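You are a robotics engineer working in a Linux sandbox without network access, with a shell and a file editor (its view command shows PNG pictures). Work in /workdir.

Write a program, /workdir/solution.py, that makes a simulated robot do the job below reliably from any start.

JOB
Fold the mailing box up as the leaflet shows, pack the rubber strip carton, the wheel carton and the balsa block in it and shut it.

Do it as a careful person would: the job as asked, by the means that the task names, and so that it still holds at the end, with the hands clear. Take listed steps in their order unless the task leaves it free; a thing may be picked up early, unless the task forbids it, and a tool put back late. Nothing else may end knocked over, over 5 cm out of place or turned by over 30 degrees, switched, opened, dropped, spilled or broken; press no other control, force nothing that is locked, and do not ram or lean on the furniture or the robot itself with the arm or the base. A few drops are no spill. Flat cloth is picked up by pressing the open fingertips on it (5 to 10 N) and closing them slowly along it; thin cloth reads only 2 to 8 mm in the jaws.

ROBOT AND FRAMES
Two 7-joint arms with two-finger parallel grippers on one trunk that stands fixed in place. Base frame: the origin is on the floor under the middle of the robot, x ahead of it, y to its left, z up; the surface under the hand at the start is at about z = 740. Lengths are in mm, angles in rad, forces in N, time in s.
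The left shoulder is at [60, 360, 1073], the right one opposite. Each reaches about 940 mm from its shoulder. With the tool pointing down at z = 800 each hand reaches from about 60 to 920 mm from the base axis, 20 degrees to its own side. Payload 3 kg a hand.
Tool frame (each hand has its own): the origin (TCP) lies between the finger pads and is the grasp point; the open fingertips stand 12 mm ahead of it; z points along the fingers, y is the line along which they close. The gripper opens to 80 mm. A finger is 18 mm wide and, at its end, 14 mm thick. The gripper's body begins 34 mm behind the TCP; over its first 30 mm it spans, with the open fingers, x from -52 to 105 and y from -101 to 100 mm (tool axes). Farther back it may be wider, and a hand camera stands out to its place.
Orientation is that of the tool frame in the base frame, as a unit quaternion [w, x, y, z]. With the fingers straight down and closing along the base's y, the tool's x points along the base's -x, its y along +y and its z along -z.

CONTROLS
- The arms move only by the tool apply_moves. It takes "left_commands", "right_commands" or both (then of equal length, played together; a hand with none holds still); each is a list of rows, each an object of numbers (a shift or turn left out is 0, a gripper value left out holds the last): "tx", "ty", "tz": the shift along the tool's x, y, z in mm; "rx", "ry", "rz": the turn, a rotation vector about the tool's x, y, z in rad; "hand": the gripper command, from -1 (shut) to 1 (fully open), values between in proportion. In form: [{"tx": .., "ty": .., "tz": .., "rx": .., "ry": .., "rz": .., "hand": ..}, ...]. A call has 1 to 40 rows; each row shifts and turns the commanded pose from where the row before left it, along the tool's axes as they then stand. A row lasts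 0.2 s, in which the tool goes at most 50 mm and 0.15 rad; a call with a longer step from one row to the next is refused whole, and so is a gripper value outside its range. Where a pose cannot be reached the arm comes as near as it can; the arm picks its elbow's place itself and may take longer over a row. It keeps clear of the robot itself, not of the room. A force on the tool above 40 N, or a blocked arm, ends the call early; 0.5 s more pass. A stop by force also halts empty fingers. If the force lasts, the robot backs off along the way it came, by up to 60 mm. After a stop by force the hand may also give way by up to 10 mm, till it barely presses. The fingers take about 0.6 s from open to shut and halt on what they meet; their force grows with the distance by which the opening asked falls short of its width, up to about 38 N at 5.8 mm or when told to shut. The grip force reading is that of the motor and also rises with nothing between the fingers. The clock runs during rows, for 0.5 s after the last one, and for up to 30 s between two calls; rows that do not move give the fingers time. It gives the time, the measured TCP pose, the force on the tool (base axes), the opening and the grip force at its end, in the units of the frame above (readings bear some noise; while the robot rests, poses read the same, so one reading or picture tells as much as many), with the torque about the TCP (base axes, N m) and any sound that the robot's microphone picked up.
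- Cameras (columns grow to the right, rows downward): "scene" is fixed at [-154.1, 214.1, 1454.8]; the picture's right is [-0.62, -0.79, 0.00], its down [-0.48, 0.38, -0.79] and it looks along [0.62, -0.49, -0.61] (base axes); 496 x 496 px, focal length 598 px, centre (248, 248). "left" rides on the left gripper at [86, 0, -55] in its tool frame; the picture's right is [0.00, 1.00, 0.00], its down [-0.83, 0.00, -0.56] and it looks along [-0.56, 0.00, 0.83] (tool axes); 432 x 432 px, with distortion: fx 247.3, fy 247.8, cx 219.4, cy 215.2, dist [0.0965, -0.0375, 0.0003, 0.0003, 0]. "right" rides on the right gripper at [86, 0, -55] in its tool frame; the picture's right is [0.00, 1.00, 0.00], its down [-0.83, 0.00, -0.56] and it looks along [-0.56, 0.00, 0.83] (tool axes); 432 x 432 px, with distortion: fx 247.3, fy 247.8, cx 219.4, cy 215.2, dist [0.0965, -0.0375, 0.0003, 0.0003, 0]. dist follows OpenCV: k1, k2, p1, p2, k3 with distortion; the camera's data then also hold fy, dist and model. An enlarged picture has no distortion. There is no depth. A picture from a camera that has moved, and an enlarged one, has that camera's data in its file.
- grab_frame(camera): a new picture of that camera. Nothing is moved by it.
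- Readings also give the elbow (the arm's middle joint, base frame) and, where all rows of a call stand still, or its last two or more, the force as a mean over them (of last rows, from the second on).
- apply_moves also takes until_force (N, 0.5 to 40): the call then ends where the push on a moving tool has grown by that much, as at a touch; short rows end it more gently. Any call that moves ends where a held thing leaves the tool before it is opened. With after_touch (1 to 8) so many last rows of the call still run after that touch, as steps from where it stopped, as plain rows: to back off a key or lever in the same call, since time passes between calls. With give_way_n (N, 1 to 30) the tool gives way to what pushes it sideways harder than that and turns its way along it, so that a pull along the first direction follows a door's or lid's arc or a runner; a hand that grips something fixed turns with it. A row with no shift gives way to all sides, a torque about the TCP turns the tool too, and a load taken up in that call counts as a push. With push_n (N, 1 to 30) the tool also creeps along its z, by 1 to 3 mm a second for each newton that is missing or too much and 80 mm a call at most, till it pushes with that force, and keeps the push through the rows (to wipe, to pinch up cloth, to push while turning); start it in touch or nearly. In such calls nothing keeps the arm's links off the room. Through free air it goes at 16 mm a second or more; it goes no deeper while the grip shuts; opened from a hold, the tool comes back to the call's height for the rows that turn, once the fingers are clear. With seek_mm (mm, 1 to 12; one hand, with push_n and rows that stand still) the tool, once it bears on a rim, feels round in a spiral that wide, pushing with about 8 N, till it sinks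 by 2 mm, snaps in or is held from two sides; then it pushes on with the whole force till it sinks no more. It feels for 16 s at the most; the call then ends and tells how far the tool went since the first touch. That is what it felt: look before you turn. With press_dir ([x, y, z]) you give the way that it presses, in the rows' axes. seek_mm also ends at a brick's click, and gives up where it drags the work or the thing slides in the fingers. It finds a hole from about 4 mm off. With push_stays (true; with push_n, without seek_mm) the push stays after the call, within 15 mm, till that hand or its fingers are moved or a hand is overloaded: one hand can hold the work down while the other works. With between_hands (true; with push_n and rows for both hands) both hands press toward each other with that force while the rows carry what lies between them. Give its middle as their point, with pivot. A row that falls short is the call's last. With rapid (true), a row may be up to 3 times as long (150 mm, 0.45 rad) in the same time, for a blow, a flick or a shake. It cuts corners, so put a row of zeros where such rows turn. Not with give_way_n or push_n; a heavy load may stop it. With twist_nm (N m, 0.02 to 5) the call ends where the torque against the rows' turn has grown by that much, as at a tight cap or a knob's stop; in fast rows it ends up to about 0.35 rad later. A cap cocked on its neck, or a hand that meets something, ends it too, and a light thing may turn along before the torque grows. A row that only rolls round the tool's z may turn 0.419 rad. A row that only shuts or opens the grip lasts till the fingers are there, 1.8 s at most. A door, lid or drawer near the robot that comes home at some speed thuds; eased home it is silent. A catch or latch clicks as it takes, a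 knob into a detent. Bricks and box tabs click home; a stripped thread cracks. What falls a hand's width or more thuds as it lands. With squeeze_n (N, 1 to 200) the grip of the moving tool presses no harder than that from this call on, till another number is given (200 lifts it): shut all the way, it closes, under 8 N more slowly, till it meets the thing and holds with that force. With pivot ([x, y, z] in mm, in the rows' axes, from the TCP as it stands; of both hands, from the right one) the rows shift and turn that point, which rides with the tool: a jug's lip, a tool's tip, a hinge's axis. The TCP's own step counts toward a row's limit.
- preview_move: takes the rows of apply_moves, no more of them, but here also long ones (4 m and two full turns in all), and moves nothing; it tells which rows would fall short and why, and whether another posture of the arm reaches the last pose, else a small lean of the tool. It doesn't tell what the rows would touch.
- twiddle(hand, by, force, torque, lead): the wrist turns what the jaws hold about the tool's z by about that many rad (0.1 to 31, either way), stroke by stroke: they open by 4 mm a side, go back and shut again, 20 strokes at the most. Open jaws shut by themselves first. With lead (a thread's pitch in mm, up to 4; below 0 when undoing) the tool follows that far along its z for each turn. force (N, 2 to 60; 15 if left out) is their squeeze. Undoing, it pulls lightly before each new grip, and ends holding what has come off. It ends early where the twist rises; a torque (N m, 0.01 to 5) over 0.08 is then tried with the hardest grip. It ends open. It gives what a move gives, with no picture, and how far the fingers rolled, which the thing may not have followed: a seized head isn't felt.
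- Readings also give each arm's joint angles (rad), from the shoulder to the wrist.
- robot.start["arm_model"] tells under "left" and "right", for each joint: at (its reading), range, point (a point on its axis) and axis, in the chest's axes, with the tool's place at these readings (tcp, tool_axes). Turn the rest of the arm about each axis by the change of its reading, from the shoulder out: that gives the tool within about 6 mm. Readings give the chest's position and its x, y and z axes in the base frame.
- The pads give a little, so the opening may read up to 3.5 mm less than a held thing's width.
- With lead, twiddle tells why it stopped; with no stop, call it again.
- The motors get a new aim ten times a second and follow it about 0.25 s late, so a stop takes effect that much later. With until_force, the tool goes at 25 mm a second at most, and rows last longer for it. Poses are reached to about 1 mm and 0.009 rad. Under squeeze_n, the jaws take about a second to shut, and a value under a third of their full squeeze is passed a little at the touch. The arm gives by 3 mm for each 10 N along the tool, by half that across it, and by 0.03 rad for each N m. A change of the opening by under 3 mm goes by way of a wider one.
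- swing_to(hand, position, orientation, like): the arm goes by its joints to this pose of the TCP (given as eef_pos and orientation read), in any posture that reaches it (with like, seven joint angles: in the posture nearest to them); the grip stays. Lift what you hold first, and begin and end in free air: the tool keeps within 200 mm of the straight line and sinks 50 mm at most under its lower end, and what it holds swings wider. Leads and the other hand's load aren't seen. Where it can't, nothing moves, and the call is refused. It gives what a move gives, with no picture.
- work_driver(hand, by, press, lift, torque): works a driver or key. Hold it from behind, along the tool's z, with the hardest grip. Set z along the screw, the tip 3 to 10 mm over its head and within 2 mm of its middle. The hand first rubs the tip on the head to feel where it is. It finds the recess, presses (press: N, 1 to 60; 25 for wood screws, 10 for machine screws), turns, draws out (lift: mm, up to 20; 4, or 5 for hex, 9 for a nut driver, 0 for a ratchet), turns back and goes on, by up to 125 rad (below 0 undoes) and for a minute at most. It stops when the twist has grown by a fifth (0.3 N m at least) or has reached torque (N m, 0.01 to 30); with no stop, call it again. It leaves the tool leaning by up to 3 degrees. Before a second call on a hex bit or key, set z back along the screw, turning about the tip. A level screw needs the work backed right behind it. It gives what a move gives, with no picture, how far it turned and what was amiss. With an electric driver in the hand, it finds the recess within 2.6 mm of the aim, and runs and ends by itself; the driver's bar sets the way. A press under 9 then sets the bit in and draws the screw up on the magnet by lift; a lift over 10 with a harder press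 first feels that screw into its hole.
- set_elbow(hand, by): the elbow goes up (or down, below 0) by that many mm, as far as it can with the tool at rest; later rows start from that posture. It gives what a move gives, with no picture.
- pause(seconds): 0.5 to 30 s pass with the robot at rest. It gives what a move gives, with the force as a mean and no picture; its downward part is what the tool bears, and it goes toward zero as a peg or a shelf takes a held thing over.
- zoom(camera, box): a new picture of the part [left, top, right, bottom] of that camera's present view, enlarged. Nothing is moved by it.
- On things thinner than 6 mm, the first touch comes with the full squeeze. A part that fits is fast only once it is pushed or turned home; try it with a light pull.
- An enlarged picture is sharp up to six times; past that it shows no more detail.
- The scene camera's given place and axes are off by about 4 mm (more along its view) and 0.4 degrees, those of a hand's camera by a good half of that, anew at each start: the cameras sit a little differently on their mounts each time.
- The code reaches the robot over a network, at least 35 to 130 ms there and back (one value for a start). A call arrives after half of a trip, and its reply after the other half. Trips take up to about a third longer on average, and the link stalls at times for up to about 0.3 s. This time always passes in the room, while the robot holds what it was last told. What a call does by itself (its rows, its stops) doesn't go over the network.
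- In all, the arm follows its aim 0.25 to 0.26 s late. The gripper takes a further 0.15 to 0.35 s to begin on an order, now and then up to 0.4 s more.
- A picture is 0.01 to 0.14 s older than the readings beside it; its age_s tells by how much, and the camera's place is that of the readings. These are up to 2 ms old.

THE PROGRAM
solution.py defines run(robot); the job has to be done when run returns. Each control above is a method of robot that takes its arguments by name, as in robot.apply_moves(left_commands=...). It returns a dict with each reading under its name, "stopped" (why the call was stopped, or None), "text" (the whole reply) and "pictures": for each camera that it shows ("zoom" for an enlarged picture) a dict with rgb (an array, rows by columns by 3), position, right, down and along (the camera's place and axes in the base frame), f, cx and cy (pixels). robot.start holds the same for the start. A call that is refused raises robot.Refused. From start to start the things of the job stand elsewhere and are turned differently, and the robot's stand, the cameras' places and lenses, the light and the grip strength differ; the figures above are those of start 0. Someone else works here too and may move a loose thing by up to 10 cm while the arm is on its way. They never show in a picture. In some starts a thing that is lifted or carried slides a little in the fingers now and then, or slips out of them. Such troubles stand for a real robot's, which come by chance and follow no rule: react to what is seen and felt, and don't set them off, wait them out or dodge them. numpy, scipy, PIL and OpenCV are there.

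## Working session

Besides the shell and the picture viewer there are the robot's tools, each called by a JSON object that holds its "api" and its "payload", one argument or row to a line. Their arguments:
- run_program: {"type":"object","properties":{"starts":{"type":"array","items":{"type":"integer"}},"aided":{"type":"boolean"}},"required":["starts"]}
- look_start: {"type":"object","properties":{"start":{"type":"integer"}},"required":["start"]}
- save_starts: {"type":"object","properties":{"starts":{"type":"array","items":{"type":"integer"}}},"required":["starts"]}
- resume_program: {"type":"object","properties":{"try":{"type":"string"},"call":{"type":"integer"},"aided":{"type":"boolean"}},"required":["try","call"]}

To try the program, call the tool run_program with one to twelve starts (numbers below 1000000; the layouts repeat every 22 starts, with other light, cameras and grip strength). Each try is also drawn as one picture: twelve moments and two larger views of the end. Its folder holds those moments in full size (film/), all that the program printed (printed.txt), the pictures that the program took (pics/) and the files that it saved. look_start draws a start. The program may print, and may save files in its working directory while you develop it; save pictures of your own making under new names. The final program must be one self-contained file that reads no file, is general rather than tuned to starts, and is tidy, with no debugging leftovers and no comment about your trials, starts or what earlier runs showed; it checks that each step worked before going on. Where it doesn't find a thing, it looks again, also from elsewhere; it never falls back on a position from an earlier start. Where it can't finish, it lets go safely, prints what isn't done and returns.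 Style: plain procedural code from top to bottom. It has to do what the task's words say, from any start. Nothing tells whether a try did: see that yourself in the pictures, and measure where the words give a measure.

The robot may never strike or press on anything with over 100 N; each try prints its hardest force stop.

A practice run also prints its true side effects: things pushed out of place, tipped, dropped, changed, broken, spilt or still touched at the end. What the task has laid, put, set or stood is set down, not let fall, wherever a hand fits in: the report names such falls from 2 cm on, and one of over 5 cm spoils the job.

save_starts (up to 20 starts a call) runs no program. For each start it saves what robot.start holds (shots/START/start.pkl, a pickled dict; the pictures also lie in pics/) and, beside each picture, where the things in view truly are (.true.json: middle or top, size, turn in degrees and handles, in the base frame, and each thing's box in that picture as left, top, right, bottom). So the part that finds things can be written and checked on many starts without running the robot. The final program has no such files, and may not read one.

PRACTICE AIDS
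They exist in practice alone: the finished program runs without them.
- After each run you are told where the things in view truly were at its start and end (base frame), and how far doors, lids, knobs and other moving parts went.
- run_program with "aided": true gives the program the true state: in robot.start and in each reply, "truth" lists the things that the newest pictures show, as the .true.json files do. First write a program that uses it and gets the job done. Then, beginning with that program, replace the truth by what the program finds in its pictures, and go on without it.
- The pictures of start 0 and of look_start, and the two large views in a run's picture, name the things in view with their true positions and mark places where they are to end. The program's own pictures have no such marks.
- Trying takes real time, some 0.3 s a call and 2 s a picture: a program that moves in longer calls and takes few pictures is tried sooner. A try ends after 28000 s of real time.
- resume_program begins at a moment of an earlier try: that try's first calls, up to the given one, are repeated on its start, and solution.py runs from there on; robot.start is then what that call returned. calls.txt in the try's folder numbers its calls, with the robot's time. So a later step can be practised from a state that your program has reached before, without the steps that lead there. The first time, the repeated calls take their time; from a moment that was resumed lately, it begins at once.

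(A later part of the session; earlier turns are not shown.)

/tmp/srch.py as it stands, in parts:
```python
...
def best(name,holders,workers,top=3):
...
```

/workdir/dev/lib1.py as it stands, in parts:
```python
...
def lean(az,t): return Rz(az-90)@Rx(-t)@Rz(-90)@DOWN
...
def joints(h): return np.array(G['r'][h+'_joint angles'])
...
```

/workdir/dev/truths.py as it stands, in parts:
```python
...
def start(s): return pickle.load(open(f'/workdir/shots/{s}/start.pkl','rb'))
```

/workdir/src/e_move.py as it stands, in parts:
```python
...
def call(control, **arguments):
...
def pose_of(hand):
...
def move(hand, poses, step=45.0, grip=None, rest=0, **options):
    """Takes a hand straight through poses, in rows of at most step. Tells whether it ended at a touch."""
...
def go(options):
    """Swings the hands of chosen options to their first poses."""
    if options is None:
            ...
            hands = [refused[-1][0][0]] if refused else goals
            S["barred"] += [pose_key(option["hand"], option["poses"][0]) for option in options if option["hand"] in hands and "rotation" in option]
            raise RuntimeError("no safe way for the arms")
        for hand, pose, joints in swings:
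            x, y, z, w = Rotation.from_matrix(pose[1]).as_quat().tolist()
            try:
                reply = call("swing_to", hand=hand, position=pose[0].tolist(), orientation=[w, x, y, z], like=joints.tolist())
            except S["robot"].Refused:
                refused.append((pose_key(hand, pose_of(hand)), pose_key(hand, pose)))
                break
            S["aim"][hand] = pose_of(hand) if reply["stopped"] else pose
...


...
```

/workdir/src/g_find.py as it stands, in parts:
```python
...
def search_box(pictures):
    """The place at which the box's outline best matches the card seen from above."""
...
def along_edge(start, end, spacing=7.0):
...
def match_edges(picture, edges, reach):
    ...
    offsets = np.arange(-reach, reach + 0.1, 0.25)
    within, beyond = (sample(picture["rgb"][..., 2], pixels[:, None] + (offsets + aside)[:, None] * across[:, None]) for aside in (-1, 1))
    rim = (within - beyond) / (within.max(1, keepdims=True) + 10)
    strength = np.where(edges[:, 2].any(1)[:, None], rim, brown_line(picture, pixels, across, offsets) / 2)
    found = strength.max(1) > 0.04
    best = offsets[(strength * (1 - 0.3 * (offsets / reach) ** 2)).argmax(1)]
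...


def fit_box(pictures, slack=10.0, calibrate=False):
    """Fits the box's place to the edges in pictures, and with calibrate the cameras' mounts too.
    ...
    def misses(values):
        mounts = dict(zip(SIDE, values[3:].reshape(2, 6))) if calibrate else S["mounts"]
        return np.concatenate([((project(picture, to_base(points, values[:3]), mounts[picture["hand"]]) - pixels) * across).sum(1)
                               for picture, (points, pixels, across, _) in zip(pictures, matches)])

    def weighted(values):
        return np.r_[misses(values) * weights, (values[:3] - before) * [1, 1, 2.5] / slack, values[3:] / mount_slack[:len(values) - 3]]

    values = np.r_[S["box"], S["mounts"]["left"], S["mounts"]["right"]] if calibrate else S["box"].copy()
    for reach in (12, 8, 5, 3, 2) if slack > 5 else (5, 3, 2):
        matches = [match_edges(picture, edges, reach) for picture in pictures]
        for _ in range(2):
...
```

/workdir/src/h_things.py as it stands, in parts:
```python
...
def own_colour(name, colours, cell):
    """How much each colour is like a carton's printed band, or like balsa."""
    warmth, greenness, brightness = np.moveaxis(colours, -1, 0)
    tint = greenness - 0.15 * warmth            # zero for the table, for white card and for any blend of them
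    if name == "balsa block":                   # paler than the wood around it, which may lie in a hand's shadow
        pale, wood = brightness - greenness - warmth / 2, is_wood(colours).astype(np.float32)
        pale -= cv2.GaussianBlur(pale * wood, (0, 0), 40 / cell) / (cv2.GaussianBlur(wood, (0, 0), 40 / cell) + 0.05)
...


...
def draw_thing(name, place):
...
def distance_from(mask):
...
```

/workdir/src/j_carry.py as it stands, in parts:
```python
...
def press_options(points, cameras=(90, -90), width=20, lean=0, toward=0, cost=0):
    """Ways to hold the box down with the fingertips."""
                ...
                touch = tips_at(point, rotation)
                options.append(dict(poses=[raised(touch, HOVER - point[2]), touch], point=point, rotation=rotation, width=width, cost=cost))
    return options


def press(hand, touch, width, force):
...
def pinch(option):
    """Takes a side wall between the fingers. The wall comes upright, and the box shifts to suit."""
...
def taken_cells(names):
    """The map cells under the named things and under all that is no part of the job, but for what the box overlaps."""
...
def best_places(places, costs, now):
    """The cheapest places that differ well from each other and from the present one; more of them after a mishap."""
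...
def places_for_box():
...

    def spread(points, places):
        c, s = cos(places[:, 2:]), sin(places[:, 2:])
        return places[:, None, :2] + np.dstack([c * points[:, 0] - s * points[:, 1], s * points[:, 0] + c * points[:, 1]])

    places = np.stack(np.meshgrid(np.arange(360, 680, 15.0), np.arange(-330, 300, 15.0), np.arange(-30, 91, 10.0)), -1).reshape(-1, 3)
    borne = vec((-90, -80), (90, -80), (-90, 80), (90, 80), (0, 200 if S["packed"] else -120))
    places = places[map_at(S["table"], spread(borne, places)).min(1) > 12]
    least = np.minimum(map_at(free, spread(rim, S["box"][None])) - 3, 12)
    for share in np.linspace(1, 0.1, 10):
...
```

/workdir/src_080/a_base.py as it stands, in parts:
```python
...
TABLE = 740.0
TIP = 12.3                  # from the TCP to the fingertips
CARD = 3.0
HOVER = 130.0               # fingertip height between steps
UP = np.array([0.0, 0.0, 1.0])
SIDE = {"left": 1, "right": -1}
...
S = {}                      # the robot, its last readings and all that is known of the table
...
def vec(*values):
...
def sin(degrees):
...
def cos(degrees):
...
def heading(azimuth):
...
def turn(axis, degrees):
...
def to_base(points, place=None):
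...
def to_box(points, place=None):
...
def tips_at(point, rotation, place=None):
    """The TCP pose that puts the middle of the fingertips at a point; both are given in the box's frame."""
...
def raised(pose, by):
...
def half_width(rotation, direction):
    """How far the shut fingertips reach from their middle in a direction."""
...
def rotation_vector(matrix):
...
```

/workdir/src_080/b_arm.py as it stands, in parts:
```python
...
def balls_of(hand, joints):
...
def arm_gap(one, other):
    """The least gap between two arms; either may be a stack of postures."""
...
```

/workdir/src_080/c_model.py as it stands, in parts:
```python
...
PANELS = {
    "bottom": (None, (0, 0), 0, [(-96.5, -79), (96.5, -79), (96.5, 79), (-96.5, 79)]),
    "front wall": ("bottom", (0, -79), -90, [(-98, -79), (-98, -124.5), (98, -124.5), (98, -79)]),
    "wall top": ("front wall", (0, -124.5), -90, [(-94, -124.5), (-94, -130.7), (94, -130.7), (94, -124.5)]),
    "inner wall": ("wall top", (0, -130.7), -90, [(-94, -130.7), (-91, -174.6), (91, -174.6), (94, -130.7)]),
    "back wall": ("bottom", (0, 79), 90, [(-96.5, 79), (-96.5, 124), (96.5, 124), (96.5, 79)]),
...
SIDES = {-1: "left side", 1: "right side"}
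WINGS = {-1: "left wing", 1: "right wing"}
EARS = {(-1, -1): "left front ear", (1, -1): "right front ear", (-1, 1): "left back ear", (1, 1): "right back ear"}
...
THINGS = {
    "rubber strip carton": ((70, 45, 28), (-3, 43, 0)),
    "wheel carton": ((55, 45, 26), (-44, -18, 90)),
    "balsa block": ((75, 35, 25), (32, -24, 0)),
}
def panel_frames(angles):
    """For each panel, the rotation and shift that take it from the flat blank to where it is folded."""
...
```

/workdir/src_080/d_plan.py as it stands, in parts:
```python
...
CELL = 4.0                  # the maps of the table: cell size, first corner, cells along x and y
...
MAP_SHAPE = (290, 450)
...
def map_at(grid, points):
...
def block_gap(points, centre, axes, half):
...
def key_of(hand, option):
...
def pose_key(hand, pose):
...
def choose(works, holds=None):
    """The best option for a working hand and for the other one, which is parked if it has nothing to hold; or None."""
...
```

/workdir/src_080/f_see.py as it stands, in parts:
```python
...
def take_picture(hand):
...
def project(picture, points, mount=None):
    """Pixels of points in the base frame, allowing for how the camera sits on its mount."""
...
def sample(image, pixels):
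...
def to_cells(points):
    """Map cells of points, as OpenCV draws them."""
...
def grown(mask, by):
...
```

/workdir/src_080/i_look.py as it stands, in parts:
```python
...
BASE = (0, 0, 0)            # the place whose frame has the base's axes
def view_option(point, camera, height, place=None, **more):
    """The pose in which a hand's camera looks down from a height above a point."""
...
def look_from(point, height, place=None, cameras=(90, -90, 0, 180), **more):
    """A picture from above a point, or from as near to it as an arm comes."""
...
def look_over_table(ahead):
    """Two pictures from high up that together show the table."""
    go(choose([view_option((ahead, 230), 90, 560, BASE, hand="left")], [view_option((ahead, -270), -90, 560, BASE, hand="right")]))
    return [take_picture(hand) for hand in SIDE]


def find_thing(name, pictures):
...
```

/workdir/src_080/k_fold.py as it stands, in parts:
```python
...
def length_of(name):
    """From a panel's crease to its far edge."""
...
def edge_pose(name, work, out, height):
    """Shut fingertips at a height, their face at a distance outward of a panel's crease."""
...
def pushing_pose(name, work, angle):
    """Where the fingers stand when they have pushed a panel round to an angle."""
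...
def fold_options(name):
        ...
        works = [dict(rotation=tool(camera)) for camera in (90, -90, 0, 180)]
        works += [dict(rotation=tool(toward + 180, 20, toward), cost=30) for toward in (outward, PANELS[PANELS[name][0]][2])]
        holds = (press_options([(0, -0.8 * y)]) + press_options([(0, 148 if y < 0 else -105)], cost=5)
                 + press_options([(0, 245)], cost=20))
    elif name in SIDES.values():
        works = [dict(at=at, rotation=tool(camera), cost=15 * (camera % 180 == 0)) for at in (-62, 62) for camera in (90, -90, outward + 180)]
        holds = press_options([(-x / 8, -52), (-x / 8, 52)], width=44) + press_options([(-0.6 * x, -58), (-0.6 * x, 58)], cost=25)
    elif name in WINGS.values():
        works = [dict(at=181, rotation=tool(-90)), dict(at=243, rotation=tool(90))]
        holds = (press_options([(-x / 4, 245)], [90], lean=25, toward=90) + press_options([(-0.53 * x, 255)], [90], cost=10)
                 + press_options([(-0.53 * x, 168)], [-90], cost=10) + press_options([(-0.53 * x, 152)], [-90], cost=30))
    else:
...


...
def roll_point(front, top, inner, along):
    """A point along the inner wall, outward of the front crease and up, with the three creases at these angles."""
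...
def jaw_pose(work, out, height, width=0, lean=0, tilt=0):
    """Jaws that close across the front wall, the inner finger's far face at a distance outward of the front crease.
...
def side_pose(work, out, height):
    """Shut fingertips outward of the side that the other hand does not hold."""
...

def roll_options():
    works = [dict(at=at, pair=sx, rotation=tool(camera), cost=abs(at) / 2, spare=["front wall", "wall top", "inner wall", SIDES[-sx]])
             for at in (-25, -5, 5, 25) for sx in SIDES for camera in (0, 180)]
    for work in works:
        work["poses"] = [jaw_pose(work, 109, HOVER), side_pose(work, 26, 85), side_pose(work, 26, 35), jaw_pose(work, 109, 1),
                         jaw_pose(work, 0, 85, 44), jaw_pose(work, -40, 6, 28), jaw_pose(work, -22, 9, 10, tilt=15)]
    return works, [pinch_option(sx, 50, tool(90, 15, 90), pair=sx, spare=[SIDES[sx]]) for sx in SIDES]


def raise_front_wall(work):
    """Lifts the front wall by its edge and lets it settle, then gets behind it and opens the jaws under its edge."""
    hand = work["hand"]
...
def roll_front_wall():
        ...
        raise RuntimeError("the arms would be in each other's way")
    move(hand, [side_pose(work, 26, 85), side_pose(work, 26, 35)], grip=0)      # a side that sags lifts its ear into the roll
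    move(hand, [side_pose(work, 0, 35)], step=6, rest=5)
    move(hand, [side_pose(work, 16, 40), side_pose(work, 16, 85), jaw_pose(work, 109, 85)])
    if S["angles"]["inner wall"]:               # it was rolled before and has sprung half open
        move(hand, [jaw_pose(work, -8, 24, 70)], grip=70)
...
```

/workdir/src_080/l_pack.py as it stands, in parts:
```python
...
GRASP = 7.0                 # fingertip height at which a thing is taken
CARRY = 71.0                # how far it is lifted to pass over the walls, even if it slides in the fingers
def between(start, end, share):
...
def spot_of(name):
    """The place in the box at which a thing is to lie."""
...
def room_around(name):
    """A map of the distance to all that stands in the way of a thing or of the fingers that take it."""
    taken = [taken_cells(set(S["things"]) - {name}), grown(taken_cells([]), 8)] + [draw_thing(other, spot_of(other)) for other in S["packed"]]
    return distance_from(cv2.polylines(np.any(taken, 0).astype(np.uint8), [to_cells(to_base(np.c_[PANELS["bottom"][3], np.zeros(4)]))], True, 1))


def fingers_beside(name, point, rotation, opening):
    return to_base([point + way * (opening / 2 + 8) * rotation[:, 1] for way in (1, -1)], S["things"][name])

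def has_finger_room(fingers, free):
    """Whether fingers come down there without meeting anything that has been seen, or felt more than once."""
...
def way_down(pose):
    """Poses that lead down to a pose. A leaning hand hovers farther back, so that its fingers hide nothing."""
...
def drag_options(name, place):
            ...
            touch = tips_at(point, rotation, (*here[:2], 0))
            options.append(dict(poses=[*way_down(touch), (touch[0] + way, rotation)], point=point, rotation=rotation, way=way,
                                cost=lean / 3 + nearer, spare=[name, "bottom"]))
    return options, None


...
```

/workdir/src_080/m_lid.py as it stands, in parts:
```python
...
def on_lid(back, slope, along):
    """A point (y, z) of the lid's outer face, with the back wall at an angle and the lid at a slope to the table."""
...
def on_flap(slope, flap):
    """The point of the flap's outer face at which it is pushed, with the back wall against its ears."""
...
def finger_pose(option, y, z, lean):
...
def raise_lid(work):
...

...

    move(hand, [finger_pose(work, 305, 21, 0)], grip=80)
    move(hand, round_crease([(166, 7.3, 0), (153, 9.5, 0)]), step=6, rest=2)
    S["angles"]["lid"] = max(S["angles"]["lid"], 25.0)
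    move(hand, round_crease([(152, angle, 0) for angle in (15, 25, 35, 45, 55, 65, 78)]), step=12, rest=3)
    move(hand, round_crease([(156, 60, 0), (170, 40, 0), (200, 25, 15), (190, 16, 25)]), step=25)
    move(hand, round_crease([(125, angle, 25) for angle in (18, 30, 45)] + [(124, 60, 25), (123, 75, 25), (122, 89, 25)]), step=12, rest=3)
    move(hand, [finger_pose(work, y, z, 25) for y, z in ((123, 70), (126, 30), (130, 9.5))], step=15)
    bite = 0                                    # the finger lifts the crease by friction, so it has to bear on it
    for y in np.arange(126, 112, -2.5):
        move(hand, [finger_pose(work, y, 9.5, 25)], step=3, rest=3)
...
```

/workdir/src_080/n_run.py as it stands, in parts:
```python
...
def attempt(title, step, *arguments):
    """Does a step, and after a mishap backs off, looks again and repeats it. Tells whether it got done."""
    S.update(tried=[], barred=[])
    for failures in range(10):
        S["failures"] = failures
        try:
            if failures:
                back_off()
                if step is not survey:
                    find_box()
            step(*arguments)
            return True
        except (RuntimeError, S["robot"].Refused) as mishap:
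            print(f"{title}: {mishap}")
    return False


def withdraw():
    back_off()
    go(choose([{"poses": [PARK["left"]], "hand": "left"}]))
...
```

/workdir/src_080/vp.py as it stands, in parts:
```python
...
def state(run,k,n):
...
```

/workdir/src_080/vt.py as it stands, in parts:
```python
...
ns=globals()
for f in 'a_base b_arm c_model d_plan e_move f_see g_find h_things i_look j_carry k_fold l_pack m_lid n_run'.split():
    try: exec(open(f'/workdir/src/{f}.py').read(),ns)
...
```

```bash
cd /workdir/src; rm -rf ../src_pre; cp -r ../src ../src_pre; cat > /tmp/e4.py <<'E'
R={}
def L(f,a,b,new): R.setdefault(f,[]).append((a,b,new.lstrip('\n')))
L('c_model',20,26,'''
    wing = (92, 130.5), (106, 136.5), (118, 149), (129, 171), (129, 251.5), (92, 266)
    PANELS[WINGS[sx]] = ("lid", (92 * sx, 0), 90 - 90 * sx, [(x * sx, y) for x, y in wing])
    for sy, end in ((-1, 135), (1, 128)):
        ear = (99.7, 75.6), (99.7, end), (130, end), (140, end - 20), (140, 75.6)
        PANELS[EARS[sx, sy]] = (SIDES[sx], (0, 75.6 * sy), 90 * sy, [(x * sx, y * sy) for x, y in ear])
# For the panels that come to stand with a cut edge uppermost: at which corner of the outline that edge begins.
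TOP_EDGE = {**dict.fromkeys(["flap", *SIDES.values()], 1), **dict.fromkeys([*WINGS.values(), *EARS.values()], 3)}
''')
L('d_plan',25,25,'''
    gaps.append((block_gap(balls, vec(60, 0, 650), np.eye(3), vec(78, 360, 162)) - radius).min())   # the robot's trunk
''')
L('d_plan',57,59,'''
    barred = any(pose_key(hand, pose) in S["barred"] for pose in option["poses"])
    if option.get("hand", hand) != hand or reach > 810 or barred:
        return ways
    cost = option.get("cost", 0) + 20 * S["tried"].count(key_of(hand, option))    # a step is repeated another way
''')
L('d_plan',69,69,'''
        folded = path[0, 3] > 2.97 - 0.0024 * swivel or path[:, 3].max() > 2.94     # the arm would meet itself
''')
L('d_plan',99,99,'''
    count = int(abs(end - start).max() / 0.06) + 2
    path = np.array([balls_of(hand, joints) for joints in np.linspace(start, end, count)])
''')
L('d_plan',141,141,'''
            if path is None or arm_gap(path[-1], still) < 8:
                continue
            if arm_gap(path, still) < min(35, arm_gap(path[[0, -1]], still) - 3):
''')
L('d_plan',150,151,'''
                    length = 1 + abs(joints - stops[hand][state[k]][1]).max() + 1e-6 * len(queue)
                    heapq.heappush(queue, (cost + length, after, state, swings + [(hand, pose, joints)]))
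''')
L('e_move',43,43,'''
            row = np.r_[shift @ rotation, spin] / count
            rows.append(dict(zip(("tx", "ty", "tz", "rx", "ry", "rz"), row.tolist())))
''')
L('e_move',127,127,'''
            S["barred"] += [pose_key(option["hand"], option["poses"][0])
                            for option in options if option["hand"] in hands and "rotation" in option]
''')
L('e_move',132,132,'''
                reply = call("swing_to", hand=hand, position=pose[0].tolist(), orientation=[w, x, y, z],
                             like=joints.tolist())
''')
L('f_see',29,29,'''
    askew = Rotation.from_rotvec(mount[3:], degrees=True).as_matrix()
    rays = ((points - picture["position"]) @ picture["axes"] - mount[:3]) @ askew
''')
L('f_see',41,41,'''
    last_column, last_row = picture["rgb"].shape[1] - 4, picture["cy"] + 0.23 * picture["fy"]
    shown = (pixels.min(-1) > 3) & (pixels[..., 0] < last_column) & (pixels[..., 1] < last_row)
''')
L('f_see',67,67,'''
    warmth, greenness, brightness = np.moveaxis(colours, -1, 0)
    return (warmth < -0.22) & (warmth > -0.75) & (abs(greenness + 0.06) < 0.09) & (brightness > -0.35)
''')
L('f_see',93,94,'''
    """A mask grown by a length, or shrunk by a negative one."""
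    disc = cv2.getStructuringElement(cv2.MORPH_ELLIPSE, [2 * int(abs(by) / CELL) + 1] * 2)
    return (cv2.dilate if by > 0 else cv2.erode)(mask.astype(np.uint8), disc)


def correlate(image, pattern):
    return cv2.filter2D(image, -1, pattern.astype(np.float32), borderType=cv2.BORDER_CONSTANT)
''')
L('g_find',17,17,'''
        match = correlate(card, drawn / drawn.sum() - ring / ring.sum())
''')
L('g_find',50,50,'''
                if all(other in EARS.values() and other not in flat and PANELS[other][0] != name for other in beside):
''')
L('g_find',58,58,'''
        rim = along_edge(vec(-85, -80.5, 47.5), vec(85, -80.5, 47.5), 5)
        rows += [[point, heading(0), heading(-90)] for point in rim]
''')
L('g_find',69,69,'''
            eye, flat = ((at - shift) @ rotation - CARD / 2 * UP for at in (to_box(picture["position"]), points))
''')
L('g_find',102,102,'''
    within, beyond = (sample(picture["rgb"][..., 2], pixels[:, None] + (offsets + aside)[:, None] * across[:, None])
                      for aside in (-1, 1))
''')
L('g_find',120,124,'''
        return np.concatenate([
            ((project(picture, to_base(points, values[:3]), mounts[picture["hand"]]) - pixels) * across).sum(1)
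            for picture, (points, pixels, across, _) in zip(pictures, matches)])

    def weighted(values):
        return np.r_[misses(values) * weights, (values[:3] - before) * [1, 1, 2.5] / slack,
                     values[3:] / mount_slack[:len(values) - 3]]
''')
L('h_things',28,28,'''
    """How well and at which place (x, y, yaw) a thing's upper face, printed or plain, shows best."""
''')
L('h_things',47,47,'''
        ends = (past_end > 1) & (past_end < 10) & (past_side < 0)
        sides = (past_side > 1) & (past_side < 10) & (past_end < 0)
''')
L('h_things',54,56,'''
        parts += [(np.sqrt(around), strip) for strip in (ends & (x > 0), ends & (x < 0), sides & (y > 0), sides & (y < 0))]
        match = np.prod([correlate(image, part / part.sum()) for image, part in parts], 0)
'''.replace('''        parts += [(np.sqrt(around), strip) for strip in (ends & (x > 0), ends & (x < 0), sides & (y > 0), sides & (y < 0))]
''','''        strips = ends & (x > 0), ends & (x < 0), sides & (y > 0), sides & (y < 0)
        parts += [(np.sqrt(around), strip) for strip in strips]
'''))
L('h_things',63,65,'''
    """The place of a thing, or None if nothing looks like it. One that has fallen may show any of its faces."""
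    length, width, height = size = THINGS[name][0]
    faces = [(size, name != "balsa block"), (size, False),
             ((length, height, width), False), ((width, height, length), False)]
''')
L('i_look',11,11,'''
    tips = vec(*point, height) - rotation @ vec(86, 0, -55 - TIP)
    return dict(more, rotation=rotation, point=point, poses=[tips_at(tips, rotation, place)])
''')
L('i_look',27,27,'''
    go(choose([view_option((ahead, 230), 90, 560, BASE, hand="left")],
              [view_option((ahead, -270), -90, 560, BASE, hand="right")]))
''')
L('i_look',49,50,'''
    for y, cameras, hand in ((90, [90], "left"), (210, [0, 180], "left"), (-70, [-90], "right"), (-230, [0, 180], "right")):
        pictures.append(look_from(vec(0, y), 440, cameras=cameras, hand=hand))
'''.replace('''    for y, cameras, hand in ((90, [90], "left"), (210, [0, 180], "left"), (-70, [-90], "right"), (-230, [0, 180], "right")):
''','''    views = (90, [90], "left"), (210, [0, 180], "left"), (-70, [-90], "right"), (-230, [0, 180], "right")
    for y, cameras, hand in views:
'''))
L('i_look',74,74,'''
        nearby = [vec(*to_base((x, y, 0))[:2], before[2]) for x in (-30, 0, 30) for y in range(-60, 61, 30)]
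        for guess in [search_box(pictures)] + nearby:
''')
L('i_look',89,90,'''
    """Checks the box's place from where the hands hover. In a repeated step it has just been found from above."""
    pictures = [take_picture(option["hand"]) for option in options if "rotation" in option]
    if not fit_box(pictures, slack=1.0) and not S["failures"]:
''')
L('j_carry',14,14,'''
                options.append(dict(poses=[raised(touch, HOVER - point[2]), touch], point=point, rotation=rotation,
                                    width=width, cost=cost))
''')
L('j_carry',62,76,'''
    axes = np.arange(360, 680, 15.0), np.arange(-330, 300, 15.0), np.arange(-30, 91, 10.0)
    places = np.stack(np.meshgrid(*axes), -1).reshape(-1, 3)
    borne = vec((-90, -80), (90, -80), (-90, 80), (90, 80), (0, 200 if S["packed"] else -120))
    places = places[map_at(S["table"], spread(borne, places)).min(1) > 12]
    least = np.minimum(map_at(free, spread(rim, S["box"][None])) - 3, 12)
    for share in np.linspace(1, 0.1, 10):
        places = places[(map_at(free, spread(rim, S["box"] + share * (places - S["box"]))) >= least).all(1)]
    middle = spread(vec((0, 110 if S["packed"] else -30)), places)[:, 0]
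    cost = (((middle - [500, 0]) / [70, 150]) ** 2).sum(1) + (places[:, 2] / 30) ** 2       # square between the arms
    cost += (((places - S["box"]) / [300, 300, 90]) ** 2).sum(1)                            # a short way off
    cost += (np.maximum(40 - map_at(free, spread(rim, places)).min(1), 0) / 18) ** 2        # with room around it
    cost += (np.maximum(300 - map_at(S["clutter"][-1][1], places), 0) / 30) ** 2            # away from the leaflet
    cost += (np.maximum(210 - spread(rim, places)[..., 0].min(1), 0) / 20) ** 2             # and from the trunk
''')
L('j_carry',56,55,'''
def spread(points, places):
    """Where points of the box's frame lie on the table, for each of many places of the box."""
    (x, y), c, s = points.T[:2], cos(places[:, 2:]), sin(places[:, 2:])
    return places[:, None, :2] + np.dstack([c * x - s * y, s * x + c * y])


''')
L('j_carry',80,79,'''
def sliding(option, place, shares):
    """The poses of a hand that holds a side wall, at shares of the box's way to a place."""
    return [tips_at(option["point"], option["rotation"], S["box"] + share * (place - S["box"])) for share in shares]


''')
L('j_carry',85,85,'''
            option["poses"] += sliding(option, place, (0.5, 1))
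''')
L('j_carry',94,96,'''
    work = chosen[0]
    pinch(work)
    move(work["hand"], sliding(work, place, np.linspace(0.1, 1, 10)), step=20)
''')
L('k_fold',14,16,'''
    way, along = heading(outward), abs(heading(outward + 90))
    point = vec(*crease, height) + work["at"] * along + (out + half_width(work["rotation"], way)) * way
    return tips_at(point, work["rotation"])
''')
L('k_fold',21,33,'''
    if name in EARS.values():                   # an ear is drawn upward on its way, so that it clears the bottom
        sx, sy = next(key for key in EARS if EARS[key] == name)
        side = min(S["angles"][SIDES[sx]], 84) - np.interp(angle, [0, 60, 110, 150], [0, 8, 8, 0])
        rotation, shift = panel_frames({**S["angles"], name: angle, SIDES[sx]: side})[name]
        fingers = work["rotation"]
        away = -panel_frames({**S["angles"], name: max(angle, 20)})[name][0][:, 2] * [1, 1, 0]
        corner = sum(half * fingers[:, k] * np.clip(3 * fingers[:, k] @ away, -1, 1) for k, half in ((0, 9), (1, 13.3)))
        return tips_at(rotation @ vec(120 * sx, 113 * sy - 2, 0) + shift + corner * [1, 1, 0], fingers)
    length, c, s = length_of(name), cos(angle), sin(angle)
    if angle > 90:
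        return edge_pose(name, work, (length - 11) * c - 0.5 * s, 1.5 + (length - 11) * s + 0.5 * c)
    return edge_pose(name, work, length * c + 1.5 * s - np.interp(angle, [40, 60, 90], [6, 3, 2]),
                     max(length * s - np.interp(angle, [40, 60, 90], [7, 10, 11]), 2))
''')
L('k_fold',41,41,'''
        works += [dict(rotation=tool(toward + 180, 20, toward), cost=30)
                  for toward in (outward, PANELS[PANELS[name][0]][2])]
''')
L('k_fold',45,46,'''
        works = [dict(at=at, rotation=tool(camera), cost=15 * (camera % 180 == 0))
                 for at in (-62, 62) for camera in (90, -90, outward + 180)]
        holds = (press_options([(-x / 8, -52), (-x / 8, 52)], width=44)
                 + press_options([(-0.6 * x, -58), (-0.6 * x, 58)], cost=25))
''')
L('k_fold',49,50,'''
        holds = press_options([(-x / 4, 245)], [90], lean=25, toward=90)
        for at, camera, cost in ((255, 90, 10), (168, -90, 10), (152, -90, 30)):
            holds += press_options([(-0.53 * x, at)], [camera], cost=cost)
''')
L('k_fold',53,57,'''
        holds = []
        for at in (-49, 49):
            holds += press_options([(at, 185)], [90 - 90 * np.sign(at)]) + press_options([(at, 163)], [-90], cost=25)
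    for work in works:
        if name in EARS.values():
            first = pushing_pose(name, work, -40)
        else:
            first = edge_pose(name, work, length_of(name) + 13, 1)
        hover = raised(first, TABLE + HOVER + TIP - first[0][2])
        pushes = [pushing_pose(name, work, angle) for angle in (50, 90, 125, 160)]
        work.update(poses=[hover, first, *pushes], spare=[name])
''')
L('k_fold',146,151,'''
def roll_options():
    """The ways to roll the front wall with one hand while the other holds the box by a side."""
    works = [dict(at=at, pair=sx, rotation=tool(camera), cost=abs(at) / 2)
             for at in (-25, -5, 5, 25) for sx in SIDES for camera in (0, 180)]
    for work in works:
        work["spare"] = ["front wall", "wall top", "inner wall", SIDES[-work["pair"]]]
        work["poses"] = [jaw_pose(work, 109, HOVER), side_pose(work, 26, 85), side_pose(work, 26, 35),
                         jaw_pose(work, 109, 1), jaw_pose(work, 0, 85, 44), jaw_pose(work, -40, 6, 28),
                         jaw_pose(work, -22, 9, 10, tilt=15)]
''')
L('k_fold',167,167,'''
            back = edge[6] - [0, 7], edge[5] - [0, 7], (length + 3, edge[4, 1]), (length + 3, 16)
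            move(hand, [jaw_pose(work, *point) for point in back], step=20)
''')
L('k_fold',178,178,'''
    """Folds the inner wall down between the jaws and presses its tabs home with the palm. Tells if they clicked."""
''')
L('k_fold',207,208,'''
    move(hand, [side_pose(work, 26, 85), side_pose(work, 26, 35)], grip=0)
    move(hand, [side_pose(work, 0, 35)], step=6, rest=5)        # a side that sags would lift its ear into the roll
''')
L('k_fold',212,212,'''
        way = (50, 26), (40, 32), (28, 37), (14, 41), (1.5, 43)
        move(hand, [jaw_pose(work, face - 83.3, up, 70) for face, up in way], step=6)
''')
L('k_fold',218,218,'''
        leans = 4, 4, 0, 0, -4
        move(hand, [jaw_pose(work, *roll_point(*shape), 44, lean) for shape, lean in zip(shapes, leans)], step=8)
''')
L('l_pack',10,10,'''
    spin = Rotation.from_rotvec(share * rotation_vector(start[1].T @ end[1]))
    return start[0] + share * (end[0] - start[0]), start[1] @ spin.as_matrix()
''')
L('l_pack',20,21,'''
    taken = [taken_cells(set(S["things"]) - {name}), grown(taken_cells([]), 8)]
    taken += [draw_thing(other, spot_of(other)) for other in S["packed"]]
    walls = to_cells(to_base(np.c_[PANELS["bottom"][3], np.zeros(4)]))
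    return distance_from(cv2.polylines(np.any(taken, 0).astype(np.uint8), [walls], True, 1))
''')
L('l_pack',30,30,'''
    felt = sum(np.linalg.norm(fingers - bump, axis=1).min() < 14 for bump in S["bumps"])
    return map_at(free, fingers).min() > 12 and felt <= len(fingers)
''')
L('l_pack',42,49,'''
        place, point, rotation = spot_of(name) + [0, 0, yaw], GRASP * UP, tool(camera)
        grasp, put = tips_at(point, rotation, S["things"][name]), tips_at(point + CARD * UP, rotation, place)
        way = [between(raised(grasp, CARRY), raised(put, CARRY - CARD), share) for share in (0, 0.33, 0.67, 1)]
        turned = np.degrees(np.linalg.norm(rotation_vector(grasp[1].T @ put[1])))
        openings = [opening for opening in (width + 10, width + 20)
                    if has_finger_room(fingers_beside(name, point, rotation, opening), free)]
        if turned < 160 and openings:
            options.append(dict(poses=[raised(grasp, HOVER), grasp, *way, put], point=point, rotation=rotation,
                                across=width, opening=openings[-1], place=place, cost=turned / 10,
                                spare=[name, "bottom"]))
''')
L('l_pack',63,65,'''
                poses = [*way_down(tips_at(point, rotation, S["things"][name])), tips_at(point, rotation, place)]
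                options.append(dict(poses=poses, point=point, rotation=rotation, across=across, opening=opening,
                                    place=place, cost=(lean + span) / 3 + askew, spare=[name]))
''')
L('l_pack',80,81,'''
            options.append(dict(poses=[*way_down(touch), (touch[0] + way, rotation)], point=point, rotation=rotation,
                                way=way, cost=lean / 3 + nearer, spare=[name, "bottom"]))
''')
L('l_pack',86,94,'''
    """The ways to tip a thing that stands on a side or an end over by its upper edge, to where there is more room."""
    place, free, (_, width, height) = S["things"][name], room_around(name), S["sizes"][name]
    beside = vec(*[(x, y, 0) for x in (-20, 20) for y in (20, 35, 50)])
    ahead = max((1, -1), key=lambda sign: map_at(free, to_base(sign * beside, place)).mean())
    options = []
    for rotation in (tool(camera) for camera in (0, 90, 180, 270)):
        edge = width / 2 - 11 + half_width(rotation, heading(90))
        arc = [tips_at(vec(0, ahead * (edge + on), height - down), rotation, place)
               for on, down in ((0, 0), (14, 0), (26, 3), (38, 9))]
        options.append(dict(poses=[raised(arc[0], HOVER - height), *arc], rotation=rotation, spare=[name, "bottom"]))
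''')
L('l_pack',103,103,'''
    rim = vec(*[(x, y, 0) for x in (-0.5, 0, 0.5) for y in (-0.5, 0, 0.5)]) * THINGS[name][0]
    rim = to_base(rim, (0, 0, now[2]))[:, :2]
''')
L('l_pack',110,110,'''
    cost += 3 * np.maximum(80 - map_at(free, places), 0) + 2 * np.maximum(150 - map_at(S["clutter"][-1][1], places), 0)
    return best_places(places, cost, now)
''')
L('l_pack',211,211,'''
    """Lifts a held thing over the wall and sets it down at its spot; if that is not free, back where it lay."""
''')
L('m_lid',12,12,'''
    crease = vec(82, 46.5) + 148 * heading(slope)[:2]
    return crease + 29 * heading(slope + flap)[:2] + 1.5 * heading(slope + flap - 90)[:2]
''')
L('m_lid',18,18,'''
    rotation = turn(heading(180), away * lean) @ option["rotation"]
    return tips_at(vec(option["at"], y + away * 9 * cos(lean), z - 9 * sin(lean)), rotation)


def round_crease(work, ways):
    """Finger poses round the lid's crease, each given by its distance from it, its angle and the hand's lean."""
    return [finger_pose(work, 124 + far * cos(angle), 1.5 + far * sin(angle), lean) for far, angle, lean in ways]
''')
L('m_lid',22,29,'''
    """One hand works the lid with one finger, the rest of it beside the box; the other hand is at the front wall."""
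    works = [dict(at=125 * sx, away=1, pair=sx, rotation=tool(camera)) for sx in SIDES for camera in (90, -90)]
    holds = [dict(at=25 * sx, away=-1, pair=sx, rotation=tool(-90)) for sx in SIDES]
    work_ways = ((305, HOVER, 0), (305, 21, 0), (230, 110, 0), (155, 150, 0), (300, 55, 25), (215, 90, 25),
                 (124, 122, 25), (126, 9, 25), (20, 53, 25))
    hold_ways = (-110, HOVER, 40), (-80.5, 39, 40), (-116, 105, 15), (-57, 88, 15), (-63, 55, 15)
    for options, ways in ((works, work_ways), (holds, hold_ways)):
        for option in options:
            option.update(poses=[finger_pose(option, *way) for way in ways], spare=list(PANELS))
''')
L('m_lid',36,45,'''
    move(hand, [finger_pose(work, 305, 21, 0)], grip=80)
    move(hand, round_crease(work, [(166, 7.3, 0), (153, 9.5, 0)]), step=6, rest=2)
    S["angles"]["lid"] = max(S["angles"]["lid"], 25.0)
    move(hand, round_crease(work, [(152, angle, 0) for angle in (15, 25, 35, 45, 55, 65, 78)]), step=12, rest=3)
    move(hand, round_crease(work, [(156, 60, 0), (170, 40, 0), (200, 25, 15), (190, 16, 25)]), step=25)
    upright = (125, 18, 25), (125, 30, 25), (125, 45, 25), (124, 60, 25), (123, 75, 25), (122, 89, 25)
    move(hand, round_crease(work, upright), step=12, rest=3)
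''')
L('m_lid',55,55,'''
    points = [on_lid(back, slope, 8) - [share * bite, 0] for back, slope, share in arc]
    move(hand, [finger_pose(work, *point, 25) for point in points], step=5, rest=3)
''')
L('m_lid',71,71,'''
    to_flap = (-110, 42, 40), (-116, 105, 15), (*on_flap(152, 35), 15)
    move(other, [finger_pose(hold, *way) for way in to_flap], step=20)
''')
L('m_lid',74,74,'''
    for slope in range(152, 167, 2):            # the lid goes down first, or the flap's finger would push the box away
''')
L('m_lid',81,81,'''
    move(hand, [finger_pose(work, 35, 66, 25), finger_pose(work, 135, 75, 25)], step=20)    # the lid may spring back
''')
L('m_lid',86,86,'''
    if not home or not shown.any() or (colours[shown][:, 0] > -0.22).mean() > 0.05:     # the things still show
''')
L('n_run',39,41,'''
    S.update(
        robot=robot,
        readings=dict(robot.start),
        clicks=0,                                       # how many have been heard
        mounts={hand: np.zeros(6) for hand in SIDE},    # each hand camera's shift and turn on its mount
        box=None,                                       # its place
        angles=dict.fromkeys(PANELS, 0.0),              # how far each crease is folded
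        things={},                                      # the places of those not yet packed
        faces=dict.fromkeys(THINGS, 1),                 # how many of its faces a thing may have uppermost
        sizes={},                                       # its length, width and height as it lies
        packed=[],
        bumps=[],                                       # where fingers have met something unseen
        clutter=[(275, np.zeros(MAP_SHAPE))],           # heights, with maps of the distance to all that is as high
    )
    S["aim"] = {hand: pose_of(hand) for hand in SIDE}   # the commanded poses
''')
for f,es in R.items():
    ls=open(f+'.py').read().split('\n')
    for a,b,new in sorted(es,reverse=True): ls[a-1:b]=new[:-1].split('\n')
    open(f+'.py','w').write('\n'.join(ls))
E
python3 /tmp/e4.py; for f in a_base b_arm c_model d_plan e_move f_see g_find h_things i_look j_carry k_fold l_pack m_lid n_run; do awk -v f=$f 'length($0)>120{print f":"FNR": "$0}' $f.py; done; ./mkd; diff -r -U1 ../src_pre . -x __pycache__ | grep -v "^diff\|^---\|^+++" | cut -c1-150 | head -330
```

```text
@@ -19,9 +19,9 @@
                          [(x * sx, y) for x, y in ((96.5, -75.6), (141.5, -75.6), (141.5, 75.6), (96.5, 75.6))])
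-    PANELS[WINGS[sx]] = ("lid", (92 * sx, 0), 90 - 90 * sx,
-                         [(x * sx, y) for x, y in ((92, 130.5), (106, 136.5), (118, 149), (129, 171), (129, 251.5), (92, 266))])
+    wing = (92, 130.5), (106, 136.5), (118, 149), (129, 171), (129, 251.5), (92, 266)
+    PANELS[WINGS[sx]] = ("lid", (92 * sx, 0), 90 - 90 * sx, [(x * sx, y) for x, y in wing])
     for sy, end in ((-1, 135), (1, 128)):
-        PANELS[EARS[sx, sy]] = (SIDES[sx], (0, 75.6 * sy), 90 * sy,
-                                [(x * sx, y * sy) for x, y in ((99.7, 75.6), (99.7, end), (130, end), (140, end - 20), (140, 75.6))])
+        ear = (99.7, 75.6), (99.7, end), (130, end), (140, end - 20), (140, 75.6)
+        PANELS[EARS[sx, sy]] = (SIDES[sx], (0, 75.6 * sy), 90 * sy, [(x * sx, y * sy) for x, y in ear])
 # For the panels that come to stand with a cut edge uppermost: at which corner of the outline that edge begins.
-TOP_EDGE = {"flap": 1, **dict.fromkeys(SIDES.values(), 1), **dict.fromkeys(WINGS.values(), 3), **dict.fromkeys(EARS.values(), 3)}
+TOP_EDGE = {**dict.fromkeys(["flap", *SIDES.values()], 1), **dict.fromkeys([*WINGS.values(), *EARS.values()], 3)}
 
@@ -24,3 +24,3 @@
         gaps.append((np.hypot(map_at(away, balls), np.maximum(balls[..., 2] - TABLE - height, 0)) - radius).min())
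-    gaps.append((block_gap(balls, vec(60, 0, 650), np.eye(3), vec(78, 360, 162)) - radius).min())       # the robot's own trunk
+    gaps.append((block_gap(balls, vec(60, 0, 650), np.eye(3), vec(78, 360, 162)) - radius).min())   # the robot's trunk
     for side in SIDE.values():
@@ -56,5 +56,6 @@
     reach = max(np.linalg.norm(p - 207 * r[:, 2] - vec(60, 360 * SIDE[hand], 1073)) for p, r in option["poses"])
-    if option.get("hand", hand) != hand or reach > 810 or any(pose_key(hand, pose) in S["barred"] for pose in option["poses"]):
+    barred = any(pose_key(hand, pose) in S["barred"] for pose in option["poses"])
+    if option.get("hand", hand) != hand or reach > 810 or barred:
         return ways
-    cost = option.get("cost", 0) + 20 * S["tried"].count(key_of(hand, option))      # a repeated step is done another way
+    cost = option.get("cost", 0) + 20 * S["tried"].count(key_of(hand, option))    # a step is repeated another way
     for swivel in (15, 35, 55, 75):
@@ -68,3 +69,3 @@
         margin = min((path - JOINT_LOW).min(), (JOINT_HIGH - path).min(), (path[:, 3].min() - 0.6) / 2)
-        folded = path[0, 3] > 2.97 - 0.0024 * swivel or path[:, 3].max() > 2.94        # so far that the arm would meet itself
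+        folded = path[0, 3] > 2.97 - 0.0024 * swivel or path[:, 3].max() > 2.94     # the arm would meet itself
         if reached and margin > 0.04 and not folded:
@@ -98,3 +99,4 @@
     """The balls along a swing by the joints, or None where it is unsafe or the robot would refuse it."""
-    path = np.array([balls_of(hand, joints) for joints in np.linspace(start, end, int(abs(end - start).max() / 0.06) + 2)])
+    count = int(abs(end - start).max() / 0.06) + 2
+    path = np.array([balls_of(hand, joints) for joints in np.linspace(start, end, count)])
     tcp = path[:, -1]
@@ -140,3 +142,5 @@
             path, still = paths[leg], balls[OTHER[hand]][state[1 - k]]
-            if path is None or arm_gap(path[-1], still) < 8 or arm_gap(path, still) < min(35, arm_gap(path[[0, -1]], still) - 3):
+            if path is None or arm_gap(path[-1], still) < 8:
+                continue
+            if arm_gap(path, still) < min(35, arm_gap(path[[0, -1]], still) - 3):
                 continue
@@ -149,4 +153,4 @@
                     after = (n, state[1]) if k == 0 else (state[0], n)
-                    length = 1 + abs(joints - stops[hand][state[k]][1]).max()
-                    heapq.heappush(queue, (cost + length + 1e-6 * len(queue), after, state, swings + [(hand, pose, joints)]))
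+                    length = 1 + abs(joints - stops[hand][state[k]][1]).max() + 1e-6 * len(queue)
+                    heapq.heappush(queue, (cost + length, after, state, swings + [(hand, pose, joints)]))
     return None
@@ -42,3 +42,4 @@
         for _ in range(count):
-            rows.append(dict(zip(("tx", "ty", "tz", "rx", "ry", "rz"), (np.r_[shift @ rotation, spin] / count).tolist())))
+            row = np.r_[shift @ rotation, spin] / count
+            rows.append(dict(zip(("tx", "ty", "tz", "rx", "ry", "rz"), row.tolist())))
             position, rotation = position + shift / count, rotation @ Rotation.from_rotvec(spin / count).as_matrix()
@@ -126,3 +127,4 @@
             hands = [refused[-1][0][0]] if refused else goals
-            S["barred"] += [pose_key(option["hand"], option["poses"][0]) for option in options if option["hand"] in hands and "rotation" in option]
+            S["barred"] += [pose_key(option["hand"], option["poses"][0])
+                            for option in options if option["hand"] in hands and "rotation" in option]
             raise RuntimeError("no safe way for the arms")
@@ -131,3 +133,4 @@
             try:
-                reply = call("swing_to", hand=hand, position=pose[0].tolist(), orientation=[w, x, y, z], like=joints.tolist())
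+                reply = call("swing_to", hand=hand, position=pose[0].tolist(), orientation=[w, x, y, z],
+                             like=joints.tolist())
             except S["robot"].Refused:
@@ -28,3 +28,4 @@
     mount = S["mounts"][picture["hand"]] if mount is None else mount
-    rays = ((points - picture["position"]) @ picture["axes"] - mount[:3]) @ Rotation.from_rotvec(mount[3:], degrees=True).as_matrix()
+    askew = Rotation.from_rotvec(mount[3:], degrees=True).as_matrix()
+    rays = ((points - picture["position"]) @ picture["axes"] - mount[:3]) @ askew
     x, y = np.clip(np.moveaxis(rays[..., :2] / np.maximum(rays[..., 2:], 1), -1, 0), -1.2, 1.2)
@@ -40,3 +41,4 @@
     pixels = project(picture, points)
-    shown = (pixels.min(-1) > 3) & (pixels[..., 0] < picture["rgb"].shape[1] - 4) & (pixels[..., 1] < picture["cy"] + 0.23 * picture["fy"])
+    last_column, last_row = picture["rgb"].shape[1] - 4, picture["cy"] + 0.23 * picture["fy"]
+    shown = (pixels.min(-1) > 3) & (pixels[..., 0] < last_column) & (pixels[..., 1] < last_row)
     rays = points - picture["position"]
@@ -66,3 +68,4 @@
 def is_card(colours):
-    return (colours[..., 0] < -0.22) & (colours[..., 0] > -0.75) & (abs(colours[..., 1] + 0.06) < 0.09) & (colours[..., 2] > -0.35)
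+    warmth, greenness, brightness = np.moveaxis(colours, -1, 0)
+    return (warmth < -0.22) & (warmth > -0.75) & (abs(greenness + 0.06) < 0.09) & (brightness > -0.35)
 
@@ -92,4 +95,9 @@
 def grown(mask, by):
-    size = 2 * int(abs(by) / CELL) + 1
-    return (cv2.dilate if by > 0 else cv2.erode)(mask.astype(np.uint8), cv2.getStructuringElement(cv2.MORPH_ELLIPSE, (size, size)))
+    """A mask grown by a length, or shrunk by a negative one."""
+    disc = cv2.getStructuringElement(cv2.MORPH_ELLIPSE, [2 * int(abs(by) / CELL) + 1] * 2)
+    return (cv2.dilate if by > 0 else cv2.erode)(mask.astype(np.uint8), disc)
+
+
+def correlate(image, pattern):
+    return cv2.filter2D(image, -1, pattern.astype(np.float32), borderType=cv2.BORDER_CONSTANT)
 
@@ -16,3 +16,3 @@
         ring = grown(drawn, 24) - grown(drawn, 4)
-        match = cv2.filter2D(card, -1, (drawn / drawn.sum() - ring / ring.sum()).astype(np.float32), borderType=cv2.BORDER_CONSTANT)
+        match = correlate(card, drawn / drawn.sum() - ring / ring.sum())
         if match.max() > best[0]:
@@ -49,3 +49,3 @@
                 beside = [other for other in PANELS if inside(PANELS[other][3], point + 5 * out)]
-                if not beside or all(other in EARS.values() and other not in flat and PANELS[other][0] != name for other in beside):
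+                if all(other in EARS.values() and other not in flat and PANELS[other][0] != name for other in beside):
                     rows.append([point - 0.6 * out, end - start, out])
@@ -57,3 +57,4 @@
     if S["angles"]["inner wall"] > 60:
-        rows += [[point, heading(0), heading(-90)] for point in along_edge(vec(-85, -80.5, 47.5), vec(85, -80.5, 47.5), 5)]
+        rim = along_edge(vec(-85, -80.5, 47.5), vec(85, -80.5, 47.5), 5)
+        rows += [[point, heading(0), heading(-90)] for point in rim]
     else:
@@ -68,3 +69,3 @@
         if not lies_flat(name):
-            eye, flat = (to_box(picture["position"]) - shift) @ rotation - CARD / 2 * UP, (points - shift) @ rotation - CARD / 2 * UP
+            eye, flat = ((at - shift) @ rotation - CARD / 2 * UP for at in (to_box(picture["position"]), points))
             share = eye[2] / (eye[2] - flat[:, 2] + 1e-9)
@@ -101,3 +102,4 @@
     offsets = np.arange(-reach, reach + 0.1, 0.25)
-    within, beyond = (sample(picture["rgb"][..., 2], pixels[:, None] + (offsets + aside)[:, None] * across[:, None]) for aside in (-1, 1))
+    within, beyond = (sample(picture["rgb"][..., 2], pixels[:, None] + (offsets + aside)[:, None] * across[:, None])
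+                      for aside in (-1, 1))
     rim = (within - beyond) / (within.max(1, keepdims=True) + 10)
@@ -119,7 +121,9 @@
         mounts = dict(zip(SIDE, values[3:].reshape(2, 6))) if calibrate else S["mounts"]
-        return np.concatenate([((project(picture, to_base(points, values[:3]), mounts[picture["hand"]]) - pixels) * across).sum(1)
-                               for picture, (points, pixels, across, _) in zip(pictures, matches)])
+        return np.concatenate([
+            ((project(picture, to_base(points, values[:3]), mounts[picture["hand"]]) - pixels) * across).sum(1)
+            for picture, (points, pixels, across, _) in zip(pictures, matches)])
 
     def weighted(values):
-        return np.r_[misses(values) * weights, (values[:3] - before) * [1, 1, 2.5] / slack, values[3:] / mount_slack[:len(values) - 3]]
+        return np.r_[misses(values) * weights, (values[:3] - before) * [1, 1, 2.5] / slack,
+                     values[3:] / mount_slack[:len(values) - 3]]
 
@@ -27,3 +27,3 @@
 def match_thing(name, size, printed, pictures, middle, reach, cell):
-    """How well and at which place (x, y, yaw) a thing's upper face shows best. It is the printed one, or a plain one."""
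+    """How well and at which place (x, y, yaw) a thing's upper face, printed or plain, shows best."""
     length, width, height = size
@@ -46,3 +46,4 @@
         face = np.clip(0.5 - np.maximum(past_end, past_side) / cell, 0, 1)
-        ends, sides = ((one > 1) & (one < 10) & (other < 0) for one, other in ((past_end, past_side), (past_side, past_end)))
+        ends = (past_end > 1) & (past_end < 10) & (past_side < 0)
+        sides = (past_side > 1) & (past_side < 10) & (past_end < 0)
         if not printed:
@@ -53,5 +54,5 @@
             parts.append((np.minimum(0.6 + own, 1.15), (abs(y) < 7) & (abs(x) < length / 3)))       # the lettering
-        parts += [(np.sqrt(around), strip & (axis * sign > 0)) for strip, axis in ((ends, x), (sides, y)) for sign in (1, -1)]
-        match = np.prod([cv2.filter2D(image, -1, (part / part.sum()).astype(np.float32), borderType=cv2.BORDER_CONSTANT)
-                         for image, part in parts], 0)
+        strips = ends & (x > 0), ends & (x < 0), sides & (y > 0), sides & (y < 0)
+        parts += [(np.sqrt(around), strip) for strip in strips]
+        match = np.prod([correlate(image, part / part.sum()) for image, part in parts], 0)
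         if match.max() > best[0]:
@@ -62,5 +63,6 @@
 def search_thing(name, pictures, middle, reach, cell):
-    """The place of a thing, or None if nothing looks like it. One that may have fallen can show other faces than its top."""
+    """The place of a thing, or None if nothing looks like it. One that has fallen may show any of its faces."""
     length, width, height = size = THINGS[name][0]
-    faces = [(size, name != "balsa block"), (size, False), ((length, height, width), False), ((width, height, length), False)]
+    faces = [(size, name != "balsa block"), (size, False),
+             ((length, height, width), False), ((width, height, length), False)]
     found = [(*match_thing(name, *face, pictures, middle, reach, cell), face[0]) for face in faces[:S["faces"][name]]]
@@ -10,3 +10,4 @@
     rotation = tool(camera, 21, camera + 180)
-    return dict(more, rotation=rotation, point=point, poses=[tips_at(vec(*point, height) - rotation @ vec(86, 0, -55 - TIP), rotation, place)])
+    tips = vec(*point, height) - rotation @ vec(86, 0, -55 - TIP)
+    return dict(more, rotation=rotation, point=point, poses=[tips_at(tips, rotation, place)])
 
@@ -26,3 +27,4 @@
     """Two pictures from high up that together show the table."""
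-    go(choose([view_option((ahead, 230), 90, 560, BASE, hand="left")], [view_option((ahead, -270), -90, 560, BASE, hand="right")]))
+    go(choose([view_option((ahead, 230), 90, 560, BASE, hand="left")],
+              [view_option((ahead, -270), -90, 560, BASE, hand="right")]))
     return [take_picture(hand) for hand in SIDE]
@@ -48,4 +50,5 @@
     S["box"] = search_box(pictures)
-    pictures += [look_from(vec(0, 90), 440, cameras=[90], hand="left"), look_from(vec(0, 210), 440, cameras=[0, 180], hand="left"),
-                 look_from(vec(0, -70), 440, cameras=[-90], hand="right"), look_from(vec(0, -230), 440, cameras=[0, 180], hand="right")]
+    views = (90, [90], "left"), (210, [0, 180], "left"), (-70, [-90], "right"), (-230, [0, 180], "right")
+    for y, cameras, hand in views:
+        pictures.append(look_from(vec(0, y), 440, cameras=cameras, hand=hand))
     S["box"] = search_box(pictures[2:])
@@ -73,3 +76,4 @@
         best = 0, before
-        for guess in [search_box(pictures)] + [vec(*to_base((x, y, 0), before)[:2], before[2]) for x in (-30, 0, 30) for y in range(-60, 61, 30)]:
+        nearby = [vec(*to_base((x, y, 0))[:2], before[2]) for x in (-30, 0, 30) for y in range(-60, 61, 30)]
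+        for guess in [search_box(pictures)] + nearby:
             S["box"] = guess
@@ -88,4 +92,5 @@
 def glance(options):
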